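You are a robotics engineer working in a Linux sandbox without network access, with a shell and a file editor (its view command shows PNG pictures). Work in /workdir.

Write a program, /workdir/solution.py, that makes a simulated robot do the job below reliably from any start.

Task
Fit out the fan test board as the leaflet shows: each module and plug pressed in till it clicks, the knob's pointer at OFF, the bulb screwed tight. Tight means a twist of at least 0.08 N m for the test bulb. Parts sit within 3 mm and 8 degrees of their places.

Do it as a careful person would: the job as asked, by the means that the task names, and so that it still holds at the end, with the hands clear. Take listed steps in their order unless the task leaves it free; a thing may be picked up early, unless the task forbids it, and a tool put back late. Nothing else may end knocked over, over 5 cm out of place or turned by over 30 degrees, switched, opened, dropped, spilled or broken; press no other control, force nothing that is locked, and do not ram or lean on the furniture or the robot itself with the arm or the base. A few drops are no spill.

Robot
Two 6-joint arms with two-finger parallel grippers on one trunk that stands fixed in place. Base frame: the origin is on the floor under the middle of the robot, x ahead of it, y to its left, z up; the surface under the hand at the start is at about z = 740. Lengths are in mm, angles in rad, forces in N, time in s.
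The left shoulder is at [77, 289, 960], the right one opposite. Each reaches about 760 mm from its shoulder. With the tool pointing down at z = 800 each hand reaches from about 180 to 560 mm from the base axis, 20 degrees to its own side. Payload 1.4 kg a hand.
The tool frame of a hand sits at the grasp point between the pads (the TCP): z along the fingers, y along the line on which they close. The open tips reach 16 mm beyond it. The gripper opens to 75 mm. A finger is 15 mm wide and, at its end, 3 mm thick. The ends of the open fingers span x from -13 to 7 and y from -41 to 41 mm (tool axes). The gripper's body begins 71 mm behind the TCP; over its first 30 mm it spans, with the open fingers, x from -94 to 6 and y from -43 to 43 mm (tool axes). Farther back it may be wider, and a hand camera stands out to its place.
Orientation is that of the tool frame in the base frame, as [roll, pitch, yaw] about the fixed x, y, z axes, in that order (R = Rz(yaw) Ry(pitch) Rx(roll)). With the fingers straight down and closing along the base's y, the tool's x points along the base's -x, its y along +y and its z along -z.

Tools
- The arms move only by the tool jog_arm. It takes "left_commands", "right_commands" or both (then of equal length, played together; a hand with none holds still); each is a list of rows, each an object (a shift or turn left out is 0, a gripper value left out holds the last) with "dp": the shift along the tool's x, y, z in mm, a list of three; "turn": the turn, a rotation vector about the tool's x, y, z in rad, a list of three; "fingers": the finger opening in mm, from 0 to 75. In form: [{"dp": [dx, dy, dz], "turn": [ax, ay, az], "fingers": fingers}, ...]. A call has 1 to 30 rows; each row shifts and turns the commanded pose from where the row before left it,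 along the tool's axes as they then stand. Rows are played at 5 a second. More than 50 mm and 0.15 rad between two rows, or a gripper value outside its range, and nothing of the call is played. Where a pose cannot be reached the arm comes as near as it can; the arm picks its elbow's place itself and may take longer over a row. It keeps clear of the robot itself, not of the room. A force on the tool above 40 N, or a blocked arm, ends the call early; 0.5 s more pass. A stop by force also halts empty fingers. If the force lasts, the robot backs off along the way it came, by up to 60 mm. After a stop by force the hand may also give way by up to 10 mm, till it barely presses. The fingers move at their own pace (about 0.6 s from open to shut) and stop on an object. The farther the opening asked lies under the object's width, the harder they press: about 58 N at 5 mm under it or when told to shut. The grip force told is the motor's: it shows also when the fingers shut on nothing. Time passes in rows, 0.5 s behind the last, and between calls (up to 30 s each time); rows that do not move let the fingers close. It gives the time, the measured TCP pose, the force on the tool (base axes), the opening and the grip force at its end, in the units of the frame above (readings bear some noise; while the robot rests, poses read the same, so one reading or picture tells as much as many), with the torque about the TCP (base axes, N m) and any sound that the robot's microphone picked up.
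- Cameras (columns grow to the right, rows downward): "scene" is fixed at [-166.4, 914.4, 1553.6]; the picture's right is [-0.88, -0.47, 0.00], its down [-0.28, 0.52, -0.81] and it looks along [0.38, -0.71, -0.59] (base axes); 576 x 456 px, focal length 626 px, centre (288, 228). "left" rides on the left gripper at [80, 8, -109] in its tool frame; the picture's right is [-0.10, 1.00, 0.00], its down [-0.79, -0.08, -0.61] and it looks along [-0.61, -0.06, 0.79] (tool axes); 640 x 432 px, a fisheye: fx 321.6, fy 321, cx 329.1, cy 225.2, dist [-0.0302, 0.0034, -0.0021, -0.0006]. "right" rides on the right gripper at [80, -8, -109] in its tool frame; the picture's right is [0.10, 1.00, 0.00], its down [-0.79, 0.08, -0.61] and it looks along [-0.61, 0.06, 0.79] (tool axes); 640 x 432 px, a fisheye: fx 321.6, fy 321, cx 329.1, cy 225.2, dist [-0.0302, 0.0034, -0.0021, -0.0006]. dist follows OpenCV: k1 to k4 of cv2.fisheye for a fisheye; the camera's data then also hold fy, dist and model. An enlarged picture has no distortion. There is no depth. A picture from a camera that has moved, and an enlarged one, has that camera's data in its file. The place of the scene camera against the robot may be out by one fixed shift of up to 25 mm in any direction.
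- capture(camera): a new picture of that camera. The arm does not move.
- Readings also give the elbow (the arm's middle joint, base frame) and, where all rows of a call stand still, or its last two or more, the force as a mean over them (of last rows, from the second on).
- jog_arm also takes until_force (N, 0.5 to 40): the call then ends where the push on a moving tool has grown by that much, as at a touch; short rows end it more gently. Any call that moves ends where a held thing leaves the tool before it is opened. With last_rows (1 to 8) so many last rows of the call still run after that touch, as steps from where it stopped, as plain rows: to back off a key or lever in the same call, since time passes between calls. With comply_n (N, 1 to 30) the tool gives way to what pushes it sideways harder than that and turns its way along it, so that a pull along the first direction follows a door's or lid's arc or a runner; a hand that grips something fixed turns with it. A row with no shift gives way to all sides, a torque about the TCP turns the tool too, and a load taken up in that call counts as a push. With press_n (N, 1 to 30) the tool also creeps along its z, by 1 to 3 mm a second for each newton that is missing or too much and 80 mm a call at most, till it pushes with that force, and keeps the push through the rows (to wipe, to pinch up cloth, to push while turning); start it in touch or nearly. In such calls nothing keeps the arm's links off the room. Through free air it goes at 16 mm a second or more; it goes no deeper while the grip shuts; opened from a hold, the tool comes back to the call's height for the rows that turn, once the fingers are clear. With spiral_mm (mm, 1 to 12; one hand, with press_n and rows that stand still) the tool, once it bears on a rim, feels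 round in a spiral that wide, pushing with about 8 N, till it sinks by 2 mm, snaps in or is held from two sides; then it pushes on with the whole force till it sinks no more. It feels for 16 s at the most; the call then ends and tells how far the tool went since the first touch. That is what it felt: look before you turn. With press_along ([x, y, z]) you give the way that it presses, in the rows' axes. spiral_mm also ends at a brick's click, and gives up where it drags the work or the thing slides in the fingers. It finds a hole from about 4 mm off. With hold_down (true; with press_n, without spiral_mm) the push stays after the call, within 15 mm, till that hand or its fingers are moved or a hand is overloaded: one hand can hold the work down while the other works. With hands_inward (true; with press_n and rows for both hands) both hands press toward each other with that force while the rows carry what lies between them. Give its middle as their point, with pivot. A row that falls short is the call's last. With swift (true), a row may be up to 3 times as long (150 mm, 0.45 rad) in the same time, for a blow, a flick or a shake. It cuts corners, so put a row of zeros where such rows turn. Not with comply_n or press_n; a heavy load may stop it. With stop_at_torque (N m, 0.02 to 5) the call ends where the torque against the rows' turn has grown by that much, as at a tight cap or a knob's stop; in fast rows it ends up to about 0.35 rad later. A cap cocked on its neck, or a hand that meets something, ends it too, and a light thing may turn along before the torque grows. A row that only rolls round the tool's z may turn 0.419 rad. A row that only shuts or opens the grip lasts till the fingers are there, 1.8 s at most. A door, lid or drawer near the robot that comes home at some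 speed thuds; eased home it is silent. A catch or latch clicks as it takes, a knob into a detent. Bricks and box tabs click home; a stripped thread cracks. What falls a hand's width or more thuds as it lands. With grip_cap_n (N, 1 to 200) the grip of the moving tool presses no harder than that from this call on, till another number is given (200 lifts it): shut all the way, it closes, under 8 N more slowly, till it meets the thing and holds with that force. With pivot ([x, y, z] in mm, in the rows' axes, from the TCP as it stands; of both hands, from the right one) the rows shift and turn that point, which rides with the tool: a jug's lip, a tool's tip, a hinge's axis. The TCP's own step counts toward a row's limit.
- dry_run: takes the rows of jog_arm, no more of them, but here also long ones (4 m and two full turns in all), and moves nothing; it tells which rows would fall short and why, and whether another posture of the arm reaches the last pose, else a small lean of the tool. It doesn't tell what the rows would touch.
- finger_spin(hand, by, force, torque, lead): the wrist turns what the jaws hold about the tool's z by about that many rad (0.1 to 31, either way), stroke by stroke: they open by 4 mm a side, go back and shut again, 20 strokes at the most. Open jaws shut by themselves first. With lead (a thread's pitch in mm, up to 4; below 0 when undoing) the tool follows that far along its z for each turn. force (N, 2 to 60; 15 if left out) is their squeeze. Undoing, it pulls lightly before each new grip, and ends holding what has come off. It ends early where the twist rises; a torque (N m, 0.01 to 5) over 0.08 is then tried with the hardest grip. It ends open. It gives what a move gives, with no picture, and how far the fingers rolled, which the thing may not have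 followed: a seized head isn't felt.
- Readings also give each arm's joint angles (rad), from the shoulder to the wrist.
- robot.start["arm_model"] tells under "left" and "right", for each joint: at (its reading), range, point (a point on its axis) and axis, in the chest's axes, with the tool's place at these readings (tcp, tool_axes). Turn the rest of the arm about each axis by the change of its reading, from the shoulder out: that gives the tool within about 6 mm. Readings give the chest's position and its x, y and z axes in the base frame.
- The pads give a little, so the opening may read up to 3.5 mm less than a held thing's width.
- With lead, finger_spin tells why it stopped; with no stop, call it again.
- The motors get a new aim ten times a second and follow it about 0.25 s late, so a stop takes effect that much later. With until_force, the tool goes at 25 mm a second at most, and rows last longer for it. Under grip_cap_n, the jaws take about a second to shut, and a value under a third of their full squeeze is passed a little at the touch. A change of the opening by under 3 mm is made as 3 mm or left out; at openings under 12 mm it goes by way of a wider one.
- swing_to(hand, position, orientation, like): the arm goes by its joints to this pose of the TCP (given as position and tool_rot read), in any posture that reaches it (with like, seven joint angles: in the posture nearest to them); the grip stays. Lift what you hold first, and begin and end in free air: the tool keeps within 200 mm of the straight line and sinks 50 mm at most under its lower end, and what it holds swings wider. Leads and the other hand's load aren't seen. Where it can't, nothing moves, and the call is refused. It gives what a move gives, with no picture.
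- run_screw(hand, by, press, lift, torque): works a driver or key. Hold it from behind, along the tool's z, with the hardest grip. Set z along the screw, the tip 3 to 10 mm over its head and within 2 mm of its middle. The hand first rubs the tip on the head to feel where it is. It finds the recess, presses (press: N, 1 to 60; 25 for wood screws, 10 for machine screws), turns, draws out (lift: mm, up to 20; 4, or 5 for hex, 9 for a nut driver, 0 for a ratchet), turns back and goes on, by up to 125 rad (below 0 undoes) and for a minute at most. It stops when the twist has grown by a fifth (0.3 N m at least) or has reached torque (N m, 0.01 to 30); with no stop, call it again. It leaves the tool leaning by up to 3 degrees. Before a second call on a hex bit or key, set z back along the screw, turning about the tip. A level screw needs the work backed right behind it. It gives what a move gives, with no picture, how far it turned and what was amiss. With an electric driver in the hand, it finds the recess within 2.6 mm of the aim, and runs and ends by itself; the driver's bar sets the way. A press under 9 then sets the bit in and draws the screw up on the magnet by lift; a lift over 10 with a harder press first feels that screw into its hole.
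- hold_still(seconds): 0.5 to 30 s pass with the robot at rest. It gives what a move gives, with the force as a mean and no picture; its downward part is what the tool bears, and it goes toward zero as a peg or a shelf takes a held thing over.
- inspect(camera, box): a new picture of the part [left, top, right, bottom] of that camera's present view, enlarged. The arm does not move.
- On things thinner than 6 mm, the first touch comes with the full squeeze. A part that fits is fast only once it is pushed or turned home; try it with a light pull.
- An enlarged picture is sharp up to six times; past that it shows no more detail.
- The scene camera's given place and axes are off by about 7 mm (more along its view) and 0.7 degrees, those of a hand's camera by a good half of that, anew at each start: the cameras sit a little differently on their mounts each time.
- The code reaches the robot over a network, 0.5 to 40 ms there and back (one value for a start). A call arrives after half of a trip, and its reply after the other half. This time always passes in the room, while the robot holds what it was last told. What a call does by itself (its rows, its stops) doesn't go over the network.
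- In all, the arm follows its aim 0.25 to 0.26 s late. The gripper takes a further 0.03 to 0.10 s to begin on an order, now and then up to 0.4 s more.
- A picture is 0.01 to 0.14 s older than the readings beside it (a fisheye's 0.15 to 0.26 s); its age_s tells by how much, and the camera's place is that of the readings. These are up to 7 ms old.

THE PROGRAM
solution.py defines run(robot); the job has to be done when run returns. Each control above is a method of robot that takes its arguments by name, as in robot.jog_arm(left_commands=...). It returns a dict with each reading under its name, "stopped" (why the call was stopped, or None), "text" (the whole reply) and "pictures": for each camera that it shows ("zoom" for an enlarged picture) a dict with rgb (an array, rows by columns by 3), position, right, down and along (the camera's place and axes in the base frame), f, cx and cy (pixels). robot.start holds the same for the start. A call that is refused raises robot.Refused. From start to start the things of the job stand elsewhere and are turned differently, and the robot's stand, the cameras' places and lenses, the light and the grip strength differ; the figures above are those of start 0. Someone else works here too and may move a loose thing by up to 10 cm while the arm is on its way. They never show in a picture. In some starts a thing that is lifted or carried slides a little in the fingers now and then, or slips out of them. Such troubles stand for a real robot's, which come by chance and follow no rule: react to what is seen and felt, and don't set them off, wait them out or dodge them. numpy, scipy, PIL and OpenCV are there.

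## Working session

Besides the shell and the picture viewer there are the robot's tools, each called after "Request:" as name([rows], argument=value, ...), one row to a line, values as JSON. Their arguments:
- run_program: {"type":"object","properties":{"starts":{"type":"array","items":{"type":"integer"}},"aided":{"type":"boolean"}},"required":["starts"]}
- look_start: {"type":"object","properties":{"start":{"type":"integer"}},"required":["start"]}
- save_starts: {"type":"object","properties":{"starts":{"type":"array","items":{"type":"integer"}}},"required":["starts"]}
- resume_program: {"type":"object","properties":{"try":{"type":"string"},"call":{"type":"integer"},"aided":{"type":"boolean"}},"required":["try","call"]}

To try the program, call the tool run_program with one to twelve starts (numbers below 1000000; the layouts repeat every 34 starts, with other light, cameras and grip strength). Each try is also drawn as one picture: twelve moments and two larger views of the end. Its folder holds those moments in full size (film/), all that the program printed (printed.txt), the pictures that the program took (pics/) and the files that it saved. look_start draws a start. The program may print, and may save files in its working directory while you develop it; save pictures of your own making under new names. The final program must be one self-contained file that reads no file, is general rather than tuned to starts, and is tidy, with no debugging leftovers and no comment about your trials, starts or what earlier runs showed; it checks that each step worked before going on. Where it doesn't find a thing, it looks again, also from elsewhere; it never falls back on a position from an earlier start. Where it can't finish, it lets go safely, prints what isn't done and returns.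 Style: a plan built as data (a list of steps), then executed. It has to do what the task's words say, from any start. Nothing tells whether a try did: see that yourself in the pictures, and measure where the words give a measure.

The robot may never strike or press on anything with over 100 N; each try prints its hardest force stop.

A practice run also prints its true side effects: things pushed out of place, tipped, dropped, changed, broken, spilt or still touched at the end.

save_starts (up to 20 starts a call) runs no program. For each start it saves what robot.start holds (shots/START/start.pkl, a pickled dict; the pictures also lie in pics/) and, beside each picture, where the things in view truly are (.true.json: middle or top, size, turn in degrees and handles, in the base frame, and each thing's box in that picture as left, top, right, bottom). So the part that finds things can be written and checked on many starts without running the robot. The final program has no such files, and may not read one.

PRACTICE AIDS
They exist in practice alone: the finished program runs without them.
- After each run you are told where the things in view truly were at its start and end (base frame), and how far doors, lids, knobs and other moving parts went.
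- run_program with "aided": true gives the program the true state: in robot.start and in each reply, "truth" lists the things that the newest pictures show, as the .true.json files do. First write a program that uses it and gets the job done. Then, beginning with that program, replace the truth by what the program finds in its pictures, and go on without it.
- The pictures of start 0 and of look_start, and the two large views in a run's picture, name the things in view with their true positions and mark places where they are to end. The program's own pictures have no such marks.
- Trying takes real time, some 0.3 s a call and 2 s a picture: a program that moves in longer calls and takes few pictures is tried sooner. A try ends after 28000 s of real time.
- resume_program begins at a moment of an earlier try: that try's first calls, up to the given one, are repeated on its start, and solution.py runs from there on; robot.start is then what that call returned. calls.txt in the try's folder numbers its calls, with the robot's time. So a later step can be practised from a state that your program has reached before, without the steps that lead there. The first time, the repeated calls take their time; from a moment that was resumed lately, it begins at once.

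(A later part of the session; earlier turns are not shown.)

```bash
cd /workdir && cat src/00_head.py src/05_plan.py src/10_geom.py src/35_kinematics.py src/80_start.py src/90_main.py
```

```text
import math
from collections import Counter, namedtuple
from contextlib import suppress
from functools import cache, cached_property, partial

import cv2
import numpy as np
from scipy.sparse.csgraph import dijkstra
from scipy.spatial import ConvexHull
from scipy.spatial.distance import cdist
from scipy.spatial.transform import Rotation

cv2.setNumThreads(1)
OPPONENT = np.array([[0.33, 0.34, 0.33], [1.2, -1.2, 0], [-0.7, -0.7, 1.4]], np.float32)

# The leaflet's order: each part's kind, its place on the board, how high its foot ends above the plate, and how deep it goes in.
Step = namedtuple("Step", "kind x y z depth")
PLAN = [Step("bulb holder", -104, 35, -16, 16), Step("capacitor socket", -24, 35, -16, 16),
        Step("two-pin socket", 52, 35, -16, 16), Step("three-pin socket", 116, 35, -16, 16),
        Step("main switch", -116, -35, -16, 16), Step("fuse base", -80, -35, -16, 16), Step("pilot lamp", -44, -35, -16, 16),
        Step("rocker switch", -4, -35, -16, 16), Step("rocker switch", 27, -35, -16, 16), Step("rocker switch", 58, -35, -16, 16),
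        Step("fan regulator", 116, -35, -16, 16),
        Step("bulb", -104, 35, 11, 14),
        Step("fuse carrier", -80, -35, -2, 13), Step("knob", 116, -35, 11.5, 10.5),
        Step("capacitor", -43, 35, -1, 12), Step("capacitor", -5, 35, -1, 12),
        Step("neon tester", 52, 35, -5.2, 16.2), Step("three-pin plug", 116, 35, -5.3, 16.3)]


# ---------------------------------------------------------------- rigid motions, one or many at a time

def norm(v):
    return np.sqrt(np.square(v).sum(-1))


def unit(v):
    return v / np.maximum(norm(v)[..., None], 1e-12)


def about(axis, angle):
    R, i, j = np.zeros(np.shape(angle) + (3, 3)), (axis + 1) % 3, (axis + 2) % 3
    R[..., axis, axis] = 1
    R[..., i, i] = R[..., j, j] = np.cos(angle)
    R[..., j, i] = np.sin(angle)
    R[..., i, j] = -R[..., j, i]
    return R


rx, ry, rz = (partial(about, axis) for axis in range(3))


def frame(R=np.eye(3), p=(0, 0, 0)):
    T = np.zeros(np.broadcast_shapes(np.shape(R)[:-2], np.shape(p)[:-1]) + (4, 4))
    T[..., :3, :3], T[..., :3, 3], T[..., 3, 3] = R, p, 1
    return T


def shift(x=0, y=0, z=0):
    return frame(p=np.stack(np.broadcast_arrays(x, y, z), -1))


def inv(T):
    R = T[..., :3, :3].swapaxes(-1, -2)
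    return frame(R, -(R @ T[..., :3, 3:])[..., 0])


def apply(T, points):
    return np.asarray(points) @ T[..., :3, :3].swapaxes(-1, -2) + (T[..., :3, 3] if np.ndim(points) == 1 else T[..., None, :3, 3])


def turn(vector):
    return Rotation.from_rotvec(np.array(vector, float)).as_matrix()


def turn_of(R):
    return Rotation.from_matrix(np.array(R)).as_rotvec()


def twist(x):
    """The motion made of a shift x[:3] and a rotation vector x[3:]."""
    return frame(turn(x[..., 3:]), x[..., :3])


def twist_of(T):
    return np.concatenate([T[..., :3, 3], turn_of(T[..., :3, :3])], -1)


def offset(now, goal):
    """The shift and the turn, along the base's axes, from one pose to another."""
    return np.r_[goal[:3, 3] - now[:3, 3], turn_of(goal[:3, :3] @ now[:3, :3].T)]


def between(start, goal, shares):
    step = np.multiply.outer(shares, offset(start, goal))
    return frame(turn(step[..., 3:]) @ start[:3, :3], start[:3, 3] + step[..., :3])


def adjoint(T):
    """Carries small twists from the frame T into the frame that T is given in."""
    R, (x, y, z) = T[:3, :3], T[:3, 3]
    A = np.zeros((6, 6))
    A[:3, :3] = A[3:, 3:] = R
    A[:3, 3:] = np.array([[0, -z, y], [z, 0, -x], [-y, x, 0]]) @ R
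    return A


def stiffness(mm, degrees):
    """Information matrix of a pose that is known to so many mm and degrees along its axes."""
    return np.diag(1 / np.r_[np.broadcast_to(mm, 3), np.radians(np.broadcast_to(degrees, 3))] ** 2)


def wrap(a):
    return (a + np.pi) % (2 * np.pi) - np.pi


def heading(v):
    return np.arctan2(v[..., 1], v[..., 0])


def grid(*axes):
    return np.stack(np.meshgrid(*axes, indexing="ij"), -1).reshape(-1, len(axes)).astype(float)


# ---------------------------------------------------------------- the arms' geometry

SIDES = {"left": 1, "right": -1}
DOWN = np.diag([-1.0, 1.0, -1.0])
JOINT_LOW = np.array([-2.5, -1.45, 0.5, -1.49, 0.1, -2.01])
JOINT_HIGH = np.array([1.12, 1.98, 2.95, 1.49, 3.04, 2.01])
FOREARM, FOREARM_RISE = math.hypot(245, 60), math.atan2(60, 245)
GEAR_GIVE = np.radians([0, 0.05, 0, 0.31, 0.88, 0])


def chain(side, q):
    """The tool's pose, and a point and the axis of each joint, at the joint angles q."""
    R1 = rz(-side * q[..., 0])
    R2, R3, R4 = (R1 @ ry(q[..., 1:k + 2].sum(-1) - k * np.pi / 2) for k in range(3))
    R6 = R4 @ rx(side * (q[..., 4] - np.pi / 2)) @ rz(side * q[..., 5])
    p1 = np.broadcast_to([60, 300.0 * side, 960], R1.shape[:-1])
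    p2 = p1 + 20 * R1[..., 0]
    p3 = p2 + 264 * R2[..., 2]
    p4 = p3 + R3 @ [245, 0, 60]
    p5 = p4 - 74 * R4[..., 2]
    axes = [-side * R1[..., 2], R1[..., 1], R1[..., 1], R1[..., 1], side * R4[..., 0], side * R6[..., 2]]
    return frame(R6 @ DOWN, p5 + R6 @ [-44, 0, -166.3]), np.stack([p1, p2, p3, p4, p5, p5], -2), np.stack(axes, -2)


def angles(side, T):
    """The joint angles, elbow up, that give the tool's pose T; NaN beyond the arm's length."""
    wrist = apply(T, [-44, 0, -166.3]) - [60, 300.0 * side, 960]
    bearing = heading(wrist)
    R = rz(-bearing) @ T[..., :3, :3] @ DOWN
    pitch, roll = np.arctan2(R[..., 0, 2], R[..., 2, 2]), -np.arcsin(np.clip(R[..., 1, 2], -1, 1))
    spin = heading((rx(-roll) @ ry(-pitch) @ R)[..., 0])
    out, up = norm(wrist[..., :2]) - 20 + 74 * np.sin(pitch), wrist[..., 2] + 74 * np.cos(pitch)
    cosine = (out * out + up * up - 264 ** 2 - FOREARM ** 2) / (2 * 264 * FOREARM)
    bend = np.arccos(np.where(abs(cosine) < 1, cosine, np.nan))
    shoulder = np.arctan2(out, up) - np.arctan2(FOREARM * np.sin(bend), 264 + FOREARM * cosine)
    elbow = bend + FOREARM_RISE
    return np.stack([-side * bearing, shoulder, elbow, wrap(pitch - shoulder - elbow + np.pi), side * roll + np.pi / 2, side * spin], -1)


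def jacobian(side, q, point=(0, 0, 0)):
    """How a point of the tool's frame shifts, and the tool turns, with each joint."""
    T, points, axes = chain(side, q)
    return np.concatenate([np.cross(axes, apply(T, point)[..., None, :] - points), axes], -1).swapaxes(-1, -2)


def load(side, q):
    """The torques (N m) of the arm's own weight."""
    T, points, axes = chain(side, q)
    weights = np.triu(np.tile([0, 1.4, 1.0, 0.47, 0.4, 0.8], (6, 1))) * 9.81e-3
    centres = np.concatenate([(points[..., :-1, :] + points[..., 1:, :]) / 2, apply(T, [[-38, 0, -100]])], -2)
    moments = weights @ centres - weights.sum(1)[:, None] * points
    return axes[..., 1] * moments[..., 0] - axes[..., 0] * moments[..., 1]


def sag(side, q):
    """How far the gears give under that weight."""
    torque = load(side, q)
    return GEAR_GIVE * torque + np.radians([0, 0, 0, 0.11, 0, 0]) * np.tanh(torque / 0.05)


def stretch(q):
    """From 0 to 1, how nearly straight the elbow is."""
    return np.interp(q[..., 2], [0.5, 0.75, 0.95], [1, 0.55, 0])


def pointing(position, yaw=0.0, tilt=0.0):
    """A tool pose with the fingers closing level, leaning by tilt from straight down towards yaw."""
    return frame(rz(yaw) @ ry(-tilt) @ DOWN, position)


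class Calibration:
    """What lies between an arm's readings and the truth: joint zeros, camera mount and base."""

    SPREAD = np.r_[np.radians([1.5, 1, 1, 3, 1.5, 1.5]), 1.5, 1.5, 5, np.radians([0.3] * 3), 3, 3, 5, np.radians([0.4, 0.5])]

    def __init__(self, side, errors=np.zeros(17)):
        self.side, self.errors = side, errors
        right, along = unit(np.array([-0.0979 * side, 0.9952, 0])), unit(np.array([-0.6095, -0.06 * side, 0.7905]))
        down = unit(np.cross(along, right))
        self.mount = frame(np.c_[np.cross(down, along), down, along], [80, 8 * side, -109.3]) @ twist(errors[6:12])
        shoulder = shift(60, 300 * side, 960)
        self.base = shoulder @ twist(np.r_[errors[12:16], errors[16] + math.radians(-1.2), 0]) @ inv(shoulder)

    def tool(self, q):
        return self.base @ chain(self.side, q + self.errors[:6] + sag(self.side, q))[0]

    def joints(self, T):
        """The joint readings at which the tool truly has the pose T; NaN out of reach."""
        q = angles(self.side, inv(self.base) @ T) - self.errors[:6]
        q = q - sag(self.side, q)
        return np.where(((q > JOINT_LOW) & (q < JOINT_HIGH)).all(-1, keepdims=True), q, np.nan)


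Sighting = namedtuple("Sighting", "hand q seen information")


def calibrate(sightings, board):
    """Fits both arms' errors and the level board's pose to sightings of the board."""
    def misfit(hand, errors, moved):
        model = Calibration(SIDES[hand], errors)
        q, seen = (np.array([s[k] for s in sightings if s.hand == hand]) for k in (1, 2))
        return twist_of(inv(model.tool(q) @ model.mount @ seen) @ board @ frame(rz(moved[3]), moved[:3]))

    x, step, slop = np.zeros(38), 1e-5, np.radians([0.08, 0.04, 0.04, 0.04, 0.05, 0.05])
    spread = np.r_[Calibration.SPREAD, Calibration.SPREAD, 100, 100, 1e-3, 1]
    for _ in range(5):
        normal, push = np.diag(1 / spread ** 2), -x / spread ** 2
        for k, hand in enumerate(SIDES):
            index = np.r_[np.arange(17) + 17 * k, 34:38]
            r = np.stack([misfit(hand, y[:17], y[17:]) for y in x[index] + np.vstack([np.zeros(21), np.eye(21) * step])], -1)
            for s, off, J in zip([s for s in sightings if s.hand == hand], r[..., 0], (r[..., 1:] - r[..., :1]) / step):
                loose = J[:, :6] @ np.c_[np.diag(slop), np.radians([0, -1, 2, -1, 0, 0]) * (0.72 / s.q[2]) ** 4]
                W = np.linalg.inv(np.linalg.inv(s.information) + loose @ loose.T)
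                W = W / (1 + off @ W @ off / 12)
                normal[np.ix_(index, index)] += J.T @ W @ J
                push[index] -= J.T @ W @ off
        x = x + np.linalg.solve(normal, push)
    models = {hand: Calibration(side, x[17 * k:17 * k + 17]) for k, (hand, side) in enumerate(SIDES.items())}
    return models, board @ frame(rz(x[37]), x[34:37])


# ---------------------------------------------------------------- getting to know the room

ABOVE_ALL = Thing("parts", np.eye(4), block((150, 900), (-900, 900), (700, 820)))
SURVEY = [(side, x, y) for side, rows in ((-1, (-30, -220, -410)), (1, (-70, 130, 320))) for k, y in enumerate(rows)
          for x in (-165, 10, 190)[::1 - 2 * (k % 2)]]


def find_board(view):
    """Fits the board to a view, in which it may lie anywhere on the table."""
    low, step = np.array([250, -350]), 2.5
    uv = view.pixels(at(grid(np.arange(low[0], 850, step), np.arange(low[1], 400, step)), PLATE)).reshape(240, 300, 2)
    top = np.float32(cv2.remap(view.rgb, np.float32(uv), None, cv2.INTER_LINEAR).min(2))
    best = (-np.inf, None)
    for yaw, scale in grid(np.radians(np.arange(-114, -65, 4)), [0.92, 1, 1.08]):
        template = np.zeros((96, 144), np.float32)
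        for corners, value in [(PLATE_OUTLINE, 1)] + [(rect(w - 3.6, 40.4, x, y), 0) for x, y, w in WINDOWS]:
            uv = (corners @ rz(yaw)[:2, :2].T * scale / step + [48, 72])[:, ::-1]
            cv2.fillConvexPoly(template, np.int32(uv * 8), value, shift=3)
        _, value, _, (u, v) = cv2.minMaxLoc(cv2.matchTemplate(top, template - cv2.GaussianBlur(template, (0, 0), 8), cv2.TM_CCORR))
        if value > best[0]:
            best = value, frame(rz(yaw), [*(low + step * np.array([v + 48, u + 72])), PLATE])
    fits = [fit_shape([view], BOARD, best[1] @ shift(*near), stiffness(25, 5), 12) for near in grid([-8, 0, 8], [-8, 0, 8])]
    return fit_shape([view], BOARD, max(fits, key=lambda fit: fit.score).pose, stiffness(25, 5), 2, most=600)


def first_look(cell):
    """Finds the board roughly, from high up."""
    cell.fixed = [BEAM, Thing("all", shift(z=40), ABOVE_ALL.shape), Thing("far", np.eye(4), block((620, 900), (-900, 900), (700, 1050)))]
    for arm in cell.arms:
        arm.anchor()
    for arm in cell.arms:
        cell.park(cell.other(arm))
        cell.travel(arm, arm.reach(pointing([380, 110 * arm.side, 1020], -0.25 * arm.side, 0.45)), 0)
        fit = find_board(arm.shoot(at(grid([330, 720], [-250, 280]), PLATE)))
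        trace("board %.2f" % fit.score, fit.pose[:3, 3].round())  #dev
        if fit.score > 0.5:
            cell.board = frame(rz(heading(fit.pose[:3, 0])), [*fit.pose[:2, 3], PLATE])
            cell.fixed = [Thing(t.kind, t.pose, t.shape, t.pad + 25) for t in furniture(cell.board)[1:] + [ABOVE_ALL]] + [BEAM]
            return
    raise Trouble("the board isn't seen")


def sight_board(cell, arm):
    """Looks at the board in nine postures that differ widely, and takes the camera's white from its plate."""
    cell.park(cell.other(arm))
    q = np.vstack([cell.outlooks(arm, apply(cell.board, [-x * arm.side, 0, 0]), [270, 340]) for x in (0, 70)])
    q, weights = q[arm.model.tool(q)[:, 2, 2] < -0.7], np.array([2, 1.5, 1, 1.3, 1.5, 0.8])
    todo, sightings, colours = [np.argmin(abs(q - q.mean(0)) @ weights)], [], []
    while len(todo) < 9:
        todo.append(cdist(q * weights, q[todo] * weights).min(1).argmax())
    while todo:
        with suppress(Trouble):
            cell.travel(arm, q[todo.pop(abs(q[todo] - arm.q).max(1).argmin())], 0)
            view = arm.shoot(apply(cell.board, at(PLATE_OUTLINE * 1.1, 0)))
            fit = find_board(view)
            if fit.score > 0.55:
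                sightings.append(Sighting(arm.hand, arm.q, inv(view.camera) @ fit.pose, fit.information))
                plate = apply(fit.pose, at(grid(np.arange(-120, 140, 20), [-3, 3]), 0))
                colours += [view.rgb[v, u] for u, v in view.pixels(plate[view.shows(plate)]).astype(int)]
    if len(sightings) < 5:
        raise Trouble(f"the {arm.hand} camera can't make out the board")
    arm.white = np.median(colours, 0) / np.median(colours, 0).mean()
    return sightings


def overlook(cell, arm, place, radius=140):
    """A view of the table round a place, from above, in a list that is empty if the arm can't get there."""
    cell.park(cell.other(arm))
    points, distances = at(circle(radius, *place[:2], 12), TABLE + 15), 0.8 * radius + np.array([208, 258])
    return [arm.shoot(points)] if vantage(cell, arm, (points + points.mean(0)) / 2, distances, lambda rays: -0.012 * radius * norm(rays[:, :2])) else []


def survey(cell):
    return [view for side, x, y in SURVEY for view in overlook(cell, cell.arms[side < 0], cell.board[:2, 3] + [x, y])]


def missing(cell):
    return list((Counter(step.kind for step in PLAN) - Counter(part.kind for part in cell.parts)).elements())


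def take_stock(cell, views, least):
    """Adds the missing parts that show in the views with at least so much credit: first as they usually lie, then in any way."""
    for usual in (True, False):
        if missing(cell):
            found = find_parts(views, missing(cell), cell.board, cell.fixed + cell.parts, usual, least, cell.ghosts)
            cell.parts += found
            trace("found", len(found), [(t.kind, t.middle.round().tolist()) for t in found if len(found) < 5], "missing", missing(cell))  #dev


def set_up(cell):
    """Calibrates both arms on the board, and finds the racks and the parts."""
    first_look(cell)
    sightings = [sighting for arm in cell.arms for sighting in sight_board(cell, arm)]
    models, cell.board = calibrate(sightings, cell.board)
    for arm in cell.arms:
        arm.model = models[arm.hand]
    R = np.array([twist_of(inv(cell.board) @ models[s.hand].tool(s.q) @ models[s.hand].mount @ s.seen) for s in sightings])  #dev
    trace(len(sightings), "rms", deg6(R.std(0)), cell.board[:2, 3].round(1), np.degrees(heading(cell.board[:3, 0])).round(1))  #dev
    cell.fixed = furniture(cell.board) + [ABOVE_ALL]
    views = survey(cell)
    cell.fixed = furniture(cell.board) + find_racks(views, cell.board)
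    take_stock(cell, views, 0.5)


def search(cell):
    """Looks for the parts whose places aren't known: round where one was last seen, and then all over the table."""
    if cell.last_seen is not None:
        place, cell.last_seen, views = cell.last_seen, None, []
        arms = sorted(cell.arms, key=lambda arm: -arm.side * place[1])
        for arm, radius, least in zip(arms * 2, (140, 140, 55, 55), (0.54, 0.54, 0.52, 0.5)):
            views += overlook(cell, arm, place, radius)
            take_stock(cell, views, least)
            if not missing(cell):
                return
    take_stock(cell, survey(cell), 0.46)


# ---------------------------------------------------------------- the job

def seat_of(cell, step):
    return Seat(cell.board @ shift(step.x, step.y, step.z), step.depth)


def step_of(part):
    return next(step for step in PLAN if step.kind == part.kind)


def shut_in(cell):
    """A loose part that could be taken much better now than when the board has filled up, or None."""
    for part in cell.parts:
        if part not in cell.fitted + cell.at_hand:
            last = max(k for k, step in enumerate(PLAN) if step.kind == part.kind)
            then = cell.fixed + [Thing(step.kind, seat_of(cell, step).pose) for step in PLAN[:last]]
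            tools, widths, _, _ = grasps(part.kind)
            if min(grip_costs(then, arm, part.pose @ tools, widths).min() for arm in cell.arms) > 4:
                late = fetch_grip(cell, part, then).cost
                trace("late", part.kind, "%.1f" % (FETCH - late))  #dev
                if late > FETCH - 1.5 and late > min(fetch_grip(cell, part, cell.fixed + cell.fitted).cost, FETCH) + 0.4:
                    return part
            cell.at_hand.append(part)
    return None


def fetch(cell, part, step):
    """Picks up the part, or first one that is in the way of it; or pushes it out of a corner."""
    for turns_left in (2, 1, 0):
        wanted = part.kind == step.kind
        choose = partial(Prospects(cell, part, seat_of(cell, step if wanted else step_of(part))).best_grip, wanted)
        grip = choose()
        others = [other for other in cell.parts if other is not part and other not in cell.fitted]
        if grip.cost < FETCH - 1.2 or not (others and turns_left):
            break
        bare = fetch_grip(cell, part, cell.fixed + cell.fitted)
        trace("tight", part.kind, "%.1f bare %.1f" % (FETCH - grip.cost, FETCH - bare.cost))  #dev
        if bare.cost > min(grip.cost - 0.5, FETCH + 0.5):
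            break
        balls = arm_balls(bare.arm.model, bare.arm.reach(bare.pose), bare.width + 5)
        part = min(others, key=lambda other: clearance(*balls, [other]))
    if grip.cost < FETCH + 0.3:
        take(cell, part, grip, choose)
    else:
        shove(cell, part)


def lay_aside(cell, arm):
    place = Prospects(cell, arm.part, seat_of(cell, step_of(arm.part))).best_place(arm)[1]
    if place is None:
        raise Trouble(f"no place for the {arm.part.kind}")
    put_down(cell, arm, place)


def carry(cell, arm, seat):
    """Takes the held part to its seat, or else to the other hand or to the table for a better grip."""
    part, prospects = arm.part, Prospects(cell, arm.part, seat)
    options = [(seatings(cell, arm, seat)[1].min() + 3 * arm.strikes, partial(enter, cell, arm, seat))]
    if options[0][0] > REGRIP + 1:
        cost, grip, pose = prospects.best_meeting(arm)
        options.append((cost + arm.strikes ** 2, partial(hand_over, cell, arm, grip, pose)))
        if cost > HAND_OVER + 2.5 or part.pose[2, 2] > 0.9 or arm.strikes:
            cost, pose = prospects.best_place(arm)
            options.append((cost, partial(put_down, cell, arm, pose)))
    cost, action = min(options, key=lambda option: option[0])
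    trace("carry", ["%s %.1f" % (a.func.__name__, c) for c, a in options])  #dev
    if np.isinf(cost):
        raise Trouble(f"no way on with the {part.kind}")
    action()


def advance(cell, step):
    """Makes the next move of a step, going by where things are now; tells whether the step is done."""
    seat = seat_of(cell, step)
    parts = [part for part in cell.parts if part.kind == step.kind and part not in cell.fitted]
    part = min(parts, key=lambda part: (not cell.holder(part), not in_seat(part, seat), part.middle[0]), default=None)
    busy = next((arm for arm in cell.arms if arm.part), None)
    if busy and busy.part is not part:
        lay_aside(cell, busy)
    elif part and in_seat(part, seat):
        if part.kind == "bulb":
            screw_tight(cell, part, seat)
        if cell.holder(part) or cell.clicks < cell.due:
            press_home(cell, part, seat)
        part.pose = nearest_twin(part, seat)
        cell.fitted.append(part)
    elif busy:
        carry(cell, busy, seat)
    elif part is None or cell.last_seen is not None:
        search(cell)
        if step.kind in missing(cell):
            raise Trouble(f"the {step.kind} isn't found")
    else:
        fetch(cell, shut_in(cell) or part, step)
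    return part in cell.fitted


def recover(cell):
    """Frees the hands after a trouble; a part that has slipped out is forgotten."""
    cell.shun()
    for arm in sorted(cell.arms, key=lambda arm: arm.part is not None):
        with suppress(Trouble):
            if arm.slipped:
                cell.forget(arm.part)
                arm.part = None
            arm.strikes += 1
            if cell.room(arm, arm.q) < 12:
                if not arm.part:
                    arm.grip(arm.gap + 8)
                withdraw(arm)


def perform(cell, step):
    """Sees one step through, move by move, and starts afresh from wherever things are after a trouble."""
    troubles, cell.shunned, cell.tried = 0, [], None
    cell.due = cell.clicks + (step.kind != "bulb")
    trace("=====", step.kind)  #dev
    for _ in range(60):
        try:
            if advance(cell, step):
                return
        except Trouble as trouble:
            print(f"{step.kind}: {trouble}")
            recover(cell)
            troubles += 1
            if troubles == 12:
                break
    raise Trouble(f"the {step.kind} couldn't be fitted")


def stand_down(cell):
    """Sets down what a hand still holds and takes both arms back."""
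    for arm in cell.arms:
        with suppress(Trouble):
            if arm.part:
                lay_aside(cell, arm)
        with suppress(Trouble):
            cell.park(arm)


def run(robot):
    cell = Cell(robot)
    try:
        set_up(cell)
        for step in PLAN:
            perform(cell, step)
        print("All parts are fitted.")
    except Trouble as trouble:
        print(f"Stopped: {trouble}. Not done: {', '.join(step.kind for step in PLAN[len(cell.fitted):])}.")
    stand_down(cell)
```

```bash
cd /workdir && cat src/30_vision.py src/40_hand.py src/50_arm.py
```

```text
# ---------------------------------------------------------------- fitting shapes to pictures

class View:
    """An undistorted picture with its camera's pose and the things that may hide part of it."""

    def __init__(self, picture, camera, hand, white):
        self.rgb, self.f, self.white = picture["rgb"], picture["f"], np.float32(white)
        self.middle = np.array([picture["cx"], picture["cy"]]) - 0.5
        self.size = np.array(self.rgb.shape[1::-1])
        self.camera, self.eye, self.hand, self.covers = camera, camera[:3, 3], hand, []
        self.levels, self.maps = {}, {}

    def level(self, k):
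        """Brightness and two colour differences, at 1 / 2 ** k of the full size."""
        if k not in self.levels:
            if k:
                self.levels[k] = cv2.pyrDown(self.level(k - 1))
            else:
                smooth = cv2.GaussianBlur(self.rgb.astype(np.float32), (0, 0), 0.7)
                self.levels[k] = cv2.transform(smooth, OPPONENT)
        return self.levels[k]

    def pixels(self, points):
        c = apply(inv(self.camera), points)
        return c[..., :2] / np.maximum(c[..., 2:], 1) * self.f + self.middle

    def ground(self, uv, z):
        """The points at the height z that show at these pixels."""
        rays = np.concatenate([(uv - self.middle) / self.f, np.ones_like(uv[..., :1])], -1) @ self.camera[:3, :3].T
        return self.eye + rays * ((z - self.eye[2]) / np.minimum(rays[..., 2:], -0.02))

    def shows(self, points, but=None):
        """Which points fall in the picture and are hidden by nothing."""
        uv = self.pixels(points)
        return ((uv > 3) & (uv < self.size - 4)).all(1) & unhidden(points, self.eye, self.hand + self.covers, but)

    def move(self, motion):
        """Puts the camera and its hand elsewhere."""
        self.camera = motion @ self.camera
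        self.eye = self.camera[:3, 3]
        for thing, _ in self.hand:
            thing.pose = motion @ thing.pose

    def edges(self, shape, pose, most, but=None):
        """At most so many evenly spread edge samples of the shape that show, and the share that shows."""
        index, _ = shape.seen_from(apply(inv(pose), self.eye))
        if len(index) > most:
            total = np.cumsum(shape.weights[index])
            index = index[np.searchsorted(total, (np.arange(most) + 0.5) / most * total[-1])]
        good = self.shows(apply(pose, shape.points[index]), but=but)
        return index[good], good.mean() if len(good) else 0.0

    def lines(self, shape, pose, index):
        """Pixels and normals of edge samples, and how a twist of the shape moves them along the normals."""
        T = inv(self.camera) @ pose
        local = shape.points[index]
        c, d = apply(T, local), shape.tangents[index] @ T[:3, :3].T
        flat = c[:, :2] / c[:, 2:]
        along = unit(d[:, :2] - flat * d[:, 2:])
        normal = np.c_[-along[:, 1], along[:, 0]]
        pull = (np.c_[normal, -(normal * flat).sum(1)] * self.f / c[:, 2:]) @ T[:3, :3]
        return flat * self.f + self.middle, normal, np.c_[pull, np.cross(local, pull)]

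    def crossings(self, uv, normal, reach):
        """Offsets and strengths of the picture's edges across each line, within reach pixels."""
        k = int(np.clip(math.floor(math.log2(reach / 7)), 0, 3))
        step = 2 ** k * 0.7
        count = int(reach / step) + 2
        offsets = np.arange(-count, count + 1) * step
        along = np.c_[normal[:, 1], -normal[:, 0]] * 2 ** k * 1.3
        base = uv[:, None] + offsets[:, None] * normal[:, None]
        left, mid, right = (cv2.remap(self.level(k), ((base + s * along[:, None]) / 2 ** k).astype(np.float32), None,
                                      cv2.INTER_LINEAR, borderMode=cv2.BORDER_REPLICATE) for s in (-1, 0, 1))
        profile = (left + mid + right) / 3
        across = np.linalg.norm(profile[:, 2:] - profile[:, :-2], axis=2) / 1.4
        aslant = np.linalg.norm(left - right, axis=2)[:, 2:-2] / 2.6
        a, b, c = across[:, :-2], across[:, 1:-1], across[:, 2:]
        peak = (b > a) & (b >= c)
        fine = np.where(peak, 0.5 * (a - c) / np.minimum(a - 2 * b + c, -1e-9), 0)
        grain = 0.022 * (profile[:, 2:-2, 0] + 14)
        strength = peak * b ** 2 / (b ** 2 + 4 * aslant ** 2 + grain ** 2) * np.sqrt(b / (b.max(1, keepdims=True) + 1e-9))
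        return offsets[2:-2] + fine * step, strength


Fit = namedtuple("Fit", "pose score information shown")


def fit_shape(views, shape, pose, prior, reach, but=None, most=220, riders=()):
    """Refines a pose on the edges in the views, searching reach mm at first.

    prior is the information matrix of pose, in the shape's frame; riders are things that move with it.
    """
    members = [(shape, np.eye(4), but)] + [(t.shape, inv(pose) @ t.pose, t) for t in riders]
    T, score, shown, information = pose, 0.0, 0.0, np.zeros((6, 6))
    for stage, span in enumerate([reach * 0.45 ** k for k in range(6) if reach * 0.45 ** k > 0.55] + [0.5, 0.5]):
        if stage % 2 == 0:
            samples = [[view.edges(s, T @ place, most if s is shape else 90, own) for s, place, own in members] for view in views]
            shown = max(sample[0][1] for sample in samples)
        rows = []
        for view, sample in zip(views, samples):
            lines = [view.lines(s, T @ place, index) for (s, place, _), (index, _) in zip(members, sample)]
            uv, normal = (np.vstack([line[k] for line in lines]) for k in (0, 1))
            if len(uv) >= 8:
                pixels = max(span * view.f / norm(apply(T, shape.centre) - view.eye), 2.2)
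                slopes = np.vstack([line[2] @ adjoint(inv(member[1])) for line, member in zip(lines, members)])
                rows.append((slopes, *view.crossings(uv, normal, pixels * 1.3), pixels / 2))
        if not rows:
            return Fit(T, 0.0, np.zeros((6, 6)), 0.0)
        x, away = np.zeros(6), twist_of(inv(pose) @ T)
        for _ in range(5):
            information, push, hits = np.zeros((6, 6)), np.zeros(6), []
            for slopes, offsets, strength, sigma in rows:
                w = strength * np.exp(-0.5 * ((offsets - (slopes @ x)[:, None]) / sigma) ** 2)
                total = w.sum(1)
                goal = (w * offsets).sum(1) / (total + 1e-9)
                weight = total / (total + 0.2) / (4 * sigma ** 2)
                information += slopes.T @ (slopes * weight[:, None])
                push += slopes.T @ (goal * weight)
                hits.append(w.max(1))
            x = np.linalg.solve(information + prior, push - prior @ away)
        T = T @ twist(x)
        score = float(np.concatenate(hits).mean())
    return Fit(T, score, information, shown)


# ---------------------------------------------------------------- the hand's shape

FINGER = np.array([(16, -6.5, 2.8), (5, -17, 4.6), (-5, -26, 6.8), (-21, -41, 12), (-33, -53, 17), (-48, -93, 23), (-60, -93, 23)])


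def finger_shape(sign):
    """A finger with its pad in the plane y = 0; FINGER lists z, its back edge's x and its thickness."""
    rings = [at(rect(6.5 - back, thick, (6.5 + back) / 2, sign * thick / 2), z) for z, back, thick in FINGER[::-1]]
    return Shape([rings[k:k + 2] for k in range(len(rings) - 1)], spacing=20)


def finger_points():
    points = []
    for z in (16, 12, 8, 3, -3, -10, -18, -27, -37, -48, -60):
        back, thick = (np.interp(-z, -FINGER[:, 0], FINGER[:, k]) for k in (1, 2))
        points.append(grid(np.linspace(back, 6.5, 3 + int((6.5 - back) / 18)), [0, thick], [z]))
    return np.vstack(points)


FINGER_SHAPES = {sign: finger_shape(sign) for sign in (-1, 1)}
FINGER_POINTS = finger_points()
PALM = Shape([prism(rect(101, 110, -44, 0), -90, -52), lathe([(31, -200), (31, -88)], -44, 0, 8)], spacing=1e4)
CAMERA = Shape([prism(rect(112, 40, 44, 0), -131, -106)], spacing=1e4)
HAND_BALLS = np.array([*np.c_[grid([-82, -56, -30, -4], [-32, 0, 32], [-76]), np.full(12, 15)], (-80, 0, -98, 20),
                       *[(-44, 0, z, 31) for z in (-105, -135, -166)],
                       *[(x, 8, -119, 7) for x in range(-5, 80, 12)], (87, 8, -118, 14.5)], float)
LINK_RADII = np.array([42, 42, 42, 42, 45, 45, 45, 48, 55, 48])


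def hand_balls(T, gap, side):
    """Centres and radii of balls that cover the fingers and the hand with its camera."""
    across = np.multiply.outer(gap, [[0, 0.5, 0]])
    fingers = np.concatenate([FINGER_POINTS + across, FINGER_POINTS * [1, -1, 1] - across], -2)
    centres = np.concatenate([apply(T, fingers), apply(T, HAND_BALLS[:, :3] * [1, side, 1])], -2)
    return centres, np.r_[np.zeros(2 * len(FINGER_POINTS)), HAND_BALLS[:, 3]]


def arm_balls(model, q, gap):
    """The same for the hand and the whole arm."""
    T, points, axes = chain(model.side, q + model.errors[:6] + sag(model.side, q))
    hand, radii = hand_balls(T, gap, model.side)
    shoulder, elbow, wrist, neck = (points[..., k, :] for k in (1, 2, 3, 4))
    links = [neck + model.side * s * axes[..., 4, :] for s in (45, 72)] + [(neck + wrist) / 2]
    links += [wrist + s / 5 * (elbow - wrist) for s in range(6)] + [elbow + 0.3 * (shoulder - elbow)]
    return apply(model.base, np.concatenate([hand, np.stack(links, -2)], -2)), np.r_[radii, LINK_RADII]


def finger_covers(T, gap, margin):
    fingers = [Thing("finger", T @ shift(y=sign * gap / 2), shape) for sign, shape in FINGER_SHAPES.items()]
    return [(thing, margin) for thing in [Thing("palm", T, PALM), *fingers]]


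def hands_apart(givers, gaps, taker, gap):
    """How near two hands come while one goes in to the pose taker, and the other leaves each of the poses givers."""
    hand = [t for t, _ in finger_covers(np.eye(4), gap + 4, 0)] + [Thing("camera", np.eye(4), CAMERA)]
    room = np.full(len(givers), 15.0)
    for come, go in ((0, 0), (14, 0), (0, 14), (35, 0), (0, 35)):
        clear = room > 4
        if clear.any():
            poses = shift(z=come) @ inv(taker) @ givers[clear] @ shift(z=-go)
            room[clear] = np.minimum(room[clear], clearance(*hand_balls(poses, gaps[clear] + 4, 0), hand, 15))
    return room


# ---------------------------------------------------------------- moving an arm

JOINT_DRAG = np.radians([0.55, 0.66, 0.3, 1.15, 1.25, 0.9])
LOAD_DRAG = np.radians([0, 0.105, 0.13, 0.2, 0.2, 0])
LOAD_DROOP = np.radians([0, 0.028, 0.035, 0, 0, 0])
JOINT_STICK = np.radians([0.3, 0.2, 0.15, 0.8, 0.6, 0.6])
NUDGE_GAIN = np.array([0.65, 1, 1, 0.52, 0.48, 0.5])
JOINT_LAG = np.array([0.06, 0.06, 0.06, 0.15, 0.15, 0.15])
JOINT_SPRING = np.array([80, 80, 80, 10, 10, 10])
GEAR_PLAY = np.radians([0.18, 0, 0, 0, 0, 0])
ROW_TIME, ROW_GRAIN = 0.2, np.repeat([0.1, 1e-4], 3)


class Trouble(Exception):
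    """A step didn't go as it should."""


class Arm:
    """One arm with its hand and camera. Poses are true ones, joint angles are as they read at ease."""

    def __init__(self, robot, hand):
        self.robot, self.hand, self.side = robot, hand, SIDES[hand]
        self.model = Calibration(self.side)
        self.lens, self.white = robot.start["pictures"][hand], np.ones(3)
        self.q = self.command = self.read(robot.start)
        self.flank, self.more_drag, self.more_droop = np.zeros((3, 6))
        self.stick = np.array([JOINT_STICK, JOINT_STICK])
        self.gap, self.reply = robot.start[hand + "_grip_width"], robot.start
        self.told = chain(self.side, self.q)[0]
        self.part, self.held, self.first_held = None, np.eye(4), None
        self.pinched, self.strikes, self.clicks = 0.0, 0, 0

    def read(self, reply):
        """The joint angles that agree best with the joint and the tool readings."""
        q = np.delete(np.array(reply[self.hand + "_joint angles"], float), 2)
        told = frame(Rotation.from_euler("xyz", reply[self.hand + "_tool_rot"]).as_matrix(), reply[self.hand + "_position"])
        weights = np.array([3.3] * 3 + [1100] * 3)
        J = jacobian(self.side, q) * weights[:, None]
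        return q + np.linalg.solve(J.T @ J + np.eye(6) * 1700 ** 2, J.T @ (offset(chain(self.side, q)[0], told) * weights))

    def note(self, reply, idle=False):
        """Takes in a reply. Motors that pull read ahead of their links; idle joints are known to have stayed."""
        q = self.read(reply)
        lead = self.command - self.holding(q)
        q = q - GEAR_PLAY * np.tanh(lead / math.radians(0.16)) - GEAR_GIVE * JOINT_SPRING * lead
        self.q = np.where(idle & (abs(q - self.q) < math.radians(0.15)), self.q, q)
        self.gap, self.reply = reply[self.hand + "_grip_width"], reply
        self.listen(reply)
        if self.part:
            self.part.pose = self.tool @ self.held

    def listen(self, reply):
        """Counts the parts that are heard to snap in, less those that pop out again."""
        sounds = str(reply.get("heard"))
        self.clicks += sounds.count("snap") - sounds.count("pop")

    @property
    def tool(self):
        return self.model.tool(self.q)

    @property
    def slipped(self):
        return self.part is not None and self.gap < self.pinched - 7

    @property
    def doubt(self):
        """How much farther off things may seem than they are, as a nearly straight arm lies short of its readings."""
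        points = chain(self.side, self.q)[1]
        return 12 * stretch(self.q) * unit(points[3] - points[1])

    def slopes(self, point):
        """How a point of the tool's frame shifts, and the tool turns, with each joint."""
        return jacobian(self.side, self.q + self.model.errors[:6], point)

    def drag(self, q):
        """How far each joint trails its command."""
        return JOINT_DRAG + LOAD_DRAG * abs(load(self.side, q))

    def holding(self, q):
        """The command under which the joints rest at q with no pull either way."""
        weight = 8e-9 * self.part.shape.volume if self.part else 0
        return q - LOAD_DROOP * load(self.side, q) - self.more_droop + weight * jacobian(self.side, q, (0, 0, 20))[..., 2, :] / JOINT_SPRING

    def pushing(self, q, force, point=(0, 0, 8)):
        """The command under which the tool, held at q, presses down with force N through a point of its frame."""
        levers = jacobian(self.side, q + self.model.errors[:6], point)[..., 2, :] / 1000
        return self.holding(q) - force * levers * (1 / JOINT_SPRING + GEAR_GIVE)

    def resting(self, q, way):
        """The command that holds q with the play taken up on the flank that the last motion, which went this way, has left."""
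        self.flank = np.where(abs(way) > 0.5, np.sign(way), self.flank)
        return self.holding(q) + 1.9 * GEAR_PLAY * self.flank

    def reach(self, T):
        q = self.model.joints(T)
        if np.isnan(q).any():
            raise Trouble("out of reach")
        return q

    def row(self, pose):
        """The row that takes the robot's commanded pose to pose. The robot rounds it, which mustn't add up."""
        step = (twist_of(inv(self.told) @ pose) / ROW_GRAIN).round() * ROW_GRAIN
        self.told = self.told @ twist(step)
        return {"dp": step[:3].tolist(), "turn": step[3:].tolist()}

    def send(self, commands, fingers=None, idle=False, **options):
        """Plays joint commands, a row each, or more where a row would be too long."""
        commands = np.array([self.command, *commands])
        poses = chain(self.side, commands)[0]
        steps = twist_of(inv(poses[:-1]) @ poses[1:])
        counts = 1 + np.maximum(norm(steps[:, :3]) / 43, norm(steps[:, 3:]) / 0.13).astype(int)
        commands = np.vstack([np.linspace(a, b, n + 1)[1:] for a, b, n in zip(commands, commands[1:], counts)])
        for batch in np.array_split(commands, math.ceil(len(commands) / 30)):
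            rows = [self.row(pose) for pose in chain(self.side, batch)[0]]
            if fingers is not None:
                rows[0]["fingers"] = float(fingers)
            reply = self.robot.jog_arm(**{self.hand + "_commands": rows}, **options)
            fault = reply["stopped"] or ("out of reach" in reply["text"] and "it can't go there")
            self.command = self.holding(self.read(reply)) if fault else batch[-1]
            self.note(reply, idle)
            if fault:
                self.anchor()
                raise Trouble(f"the {self.hand} arm was stopped: {fault}")
            if self.slipped:
                raise Trouble(f"the {self.part.kind} has slipped out")

    def anchor(self):
        """Sets the robot's commanded pose, which rows only shift and turn, to a known one where the arm is."""
        self.command = self.holding(self.q)
        T = chain(self.side, self.command)[0]
        position, angles = T[:3, 3].round(1), Rotation.from_matrix(T[:3, :3]).as_euler("xyz").round(4)
        self.told = frame(Rotation.from_euler("xyz", angles).as_matrix(), position)
        with suppress(self.robot.Refused):
            self.note(self.robot.swing_to(hand=self.hand, position=position.tolist(), orientation=angles.tolist(),
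                                          like=np.insert(self.command, 2, 0).tolist()))

    def follow(self, path, speed, fingers=None, force=0):
        """Runs along joint angles that are given closely, leading the joints by their friction and lag, and pressing down with force N."""
        poses = chain(self.side, path)[0]
        steps = twist_of(inv(poses[:-1]) @ poses[1:])
        length = np.r_[0, np.cumsum(np.max([norm(steps[:, :3]), 330 * norm(steps[:, 3:]), 260 * abs(np.diff(path, axis=0)).max(1)], 0))]
        count = 3 + int(length[-1] / (speed * ROW_TIME))
        strides = np.minimum(np.minimum(np.arange(count), np.arange(count)[::-1]) + 0.7, 3)
        marks = np.r_[0, np.cumsum(strides)] / strides.sum() * length[-1]
        path = np.array([np.interp(marks, length, column) for column in path.T]).T
        rate = np.diff(path, axis=0) / ROW_TIME
        way = np.tanh(np.diff(path, axis=0) / strides[:, None] * strides.sum() / math.radians(0.2))
        commands = self.pushing(path[1:], force) + way * (self.drag(path[1:]) + self.more_drag)
        commands[:-1] += (rate[:-1] + rate[1:]) / 2 * JOINT_LAG
        self.send([*commands, commands[-1], self.resting(path[-1], way[-1])], fingers)
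        if speed > 35 and not force:
            self.learn(way[-1] * (abs(way[-1]) > 0.9), path[-1], 0.2)

    def glide(self, goal, speed=60.0, fingers=None):
        """Moves the tool straight to the pose goal."""
        self.follow(self.reach(between(self.tool, goal, np.linspace(0, 1, 12))), speed, fingers)

    def learn(self, way, goal, rate):
        """Takes a shortfall in free air as a sign of more friction, or of a pull against that way."""
        short = rate / 2 * np.clip(way * (goal - self.q), -0.006, 0.006)
        self.more_drag = np.clip(self.more_drag + short, -0.3 * JOINT_DRAG - 0.002, 0.4 * JOINT_DRAG + 0.002)
        self.more_droop = np.clip(self.more_droop - way * short, -0.005, 0.005)

    def nudge(self, step):
        """Turns joints by small angles against their friction: shoulder and elbow by a steady pull, the others by a pulse."""
        way, before = np.sign(step) * (abs(step) > math.radians(0.04)), self.q
        entries, steady = ((way > 0) * 1, np.arange(6)), (way != 0) & (NUDGE_GAIN == 1)
        kick = self.holding(before) + way * (self.drag(before) + self.stick[entries] + abs(step) / NUDGE_GAIN)
        pull, kick = np.where(steady, kick, self.resting(before, 0 * way)), np.where(way != 0, kick, self.resting(before, 0 * way))
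        self.send([pull] * (2 if steady.any() else 0) + [kick] + [self.resting(before + way * abs(step), way)] * 2, idle=way == 0)
        moved = way * (self.q - before)
        lesson = np.clip(0.5 * (abs(step) - moved) / NUDGE_GAIN + 0.002 * (moved < 0.0006), -0.006, 0.006)
        self.stick[entries] = np.clip(self.stick[entries] + abs(way) * lesson, JOINT_STICK - 0.01, JOINT_STICK + 0.018)

    def settle(self, goal, held=np.eye(4), mm=(0.7, 0.7, 1.2), degrees=(1, 1, 0.8), tries=6, slant=(0, 0)):
        """Nudges the arm till the frame held, given in the tool's, is at goal within mm and degrees along the base's axes.

        With slant, the goal shifts sideways by so much for each mm that the frame is too high.
        """
        weights = np.diag(1 / np.r_[mm, np.radians(degrees)])
        weights[:2, 2] = -np.divide(slant, mm[:2])
        for attempt in range(tries + 1):
            off = weights @ offset(self.tool @ held, goal)
            if abs(off).max() < 1 or attempt == tries:
                return abs(off).max()
            J = weights @ self.slopes(held[:3, 3])
            for joints in ([3], [4], [3, 4], [3, 4, 5], [0, 3, 4, 5], [1, 3, 4, 5], [2, 3, 4, 5], [0, 1, 3, 4, 5], range(6)):
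                step = np.zeros(6)
                step[joints] = np.linalg.solve(J[:, joints].T @ J[:, joints] + np.eye(len(joints)) * 30 ** 2, J[:, joints].T @ off)
                if abs(off - J @ step).max() < 0.7:
                    break
            self.nudge(step)

    def grip(self, opening, force=200):
        self.send([self.command], np.clip(opening, 0, 75), grip_cap_n=force)

    def shoot(self, points):
        """An enlarged picture that takes in the points, as far as the camera sees them. A nearly straight arm is slow to come to rest."""
        if stretch(self.q) > 0.15:
            self.note(self.robot.hold_still(seconds=1))
        c = apply(inv(self.tool @ self.model.mount), points)
        aside = np.minimum(np.arctan2(norm(c[:, :2]), c[:, 2]), 0.8)
        uv = unit(c[:, :2]) * (aside * self.lens["f"])[:, None] + [self.lens["cx"], self.lens["cy"]]
        size = np.array(self.lens["rgb"].shape[1::-1])
        low = np.clip(uv.min(0), 0, size - 40)
        box = np.r_[low, np.clip(uv.max(0), low + 40, size)].round().astype(int)
        reply = self.robot.inspect(camera=self.hand, box=box.tolist())
        self.listen(reply)
        return View(reply["pictures"]["zoom"], self.tool @ self.model.mount, finger_covers(self.tool, self.gap, 1.0), self.white)


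def lazy_route(nodes, passable):
    """The shortest way from the first node to the second, trying only the links that it would take."""
    cost, tried = cdist(nodes * [1.6, 1.6, 1.2, 1, 1, 1], nodes * [1.6, 1.6, 1.2, 1, 1, 1]) + 0.5, set()
    for _ in range(150):
        before = dijkstra(cost, indices=1, return_predecessors=True)[1]
        if before[0] < 0:
            break
        way = [0]
        while way[-1] != 1:
            way.append(before[way[-1]])
        for a, b in zip(way, way[1:]):
            if (a, b) not in tried and not passable(nodes[a], nodes[b]):
                cost[a, b] = cost[b, a] = 0
                break
            tried.add((a, b))
        else:
            return way
    return None
```

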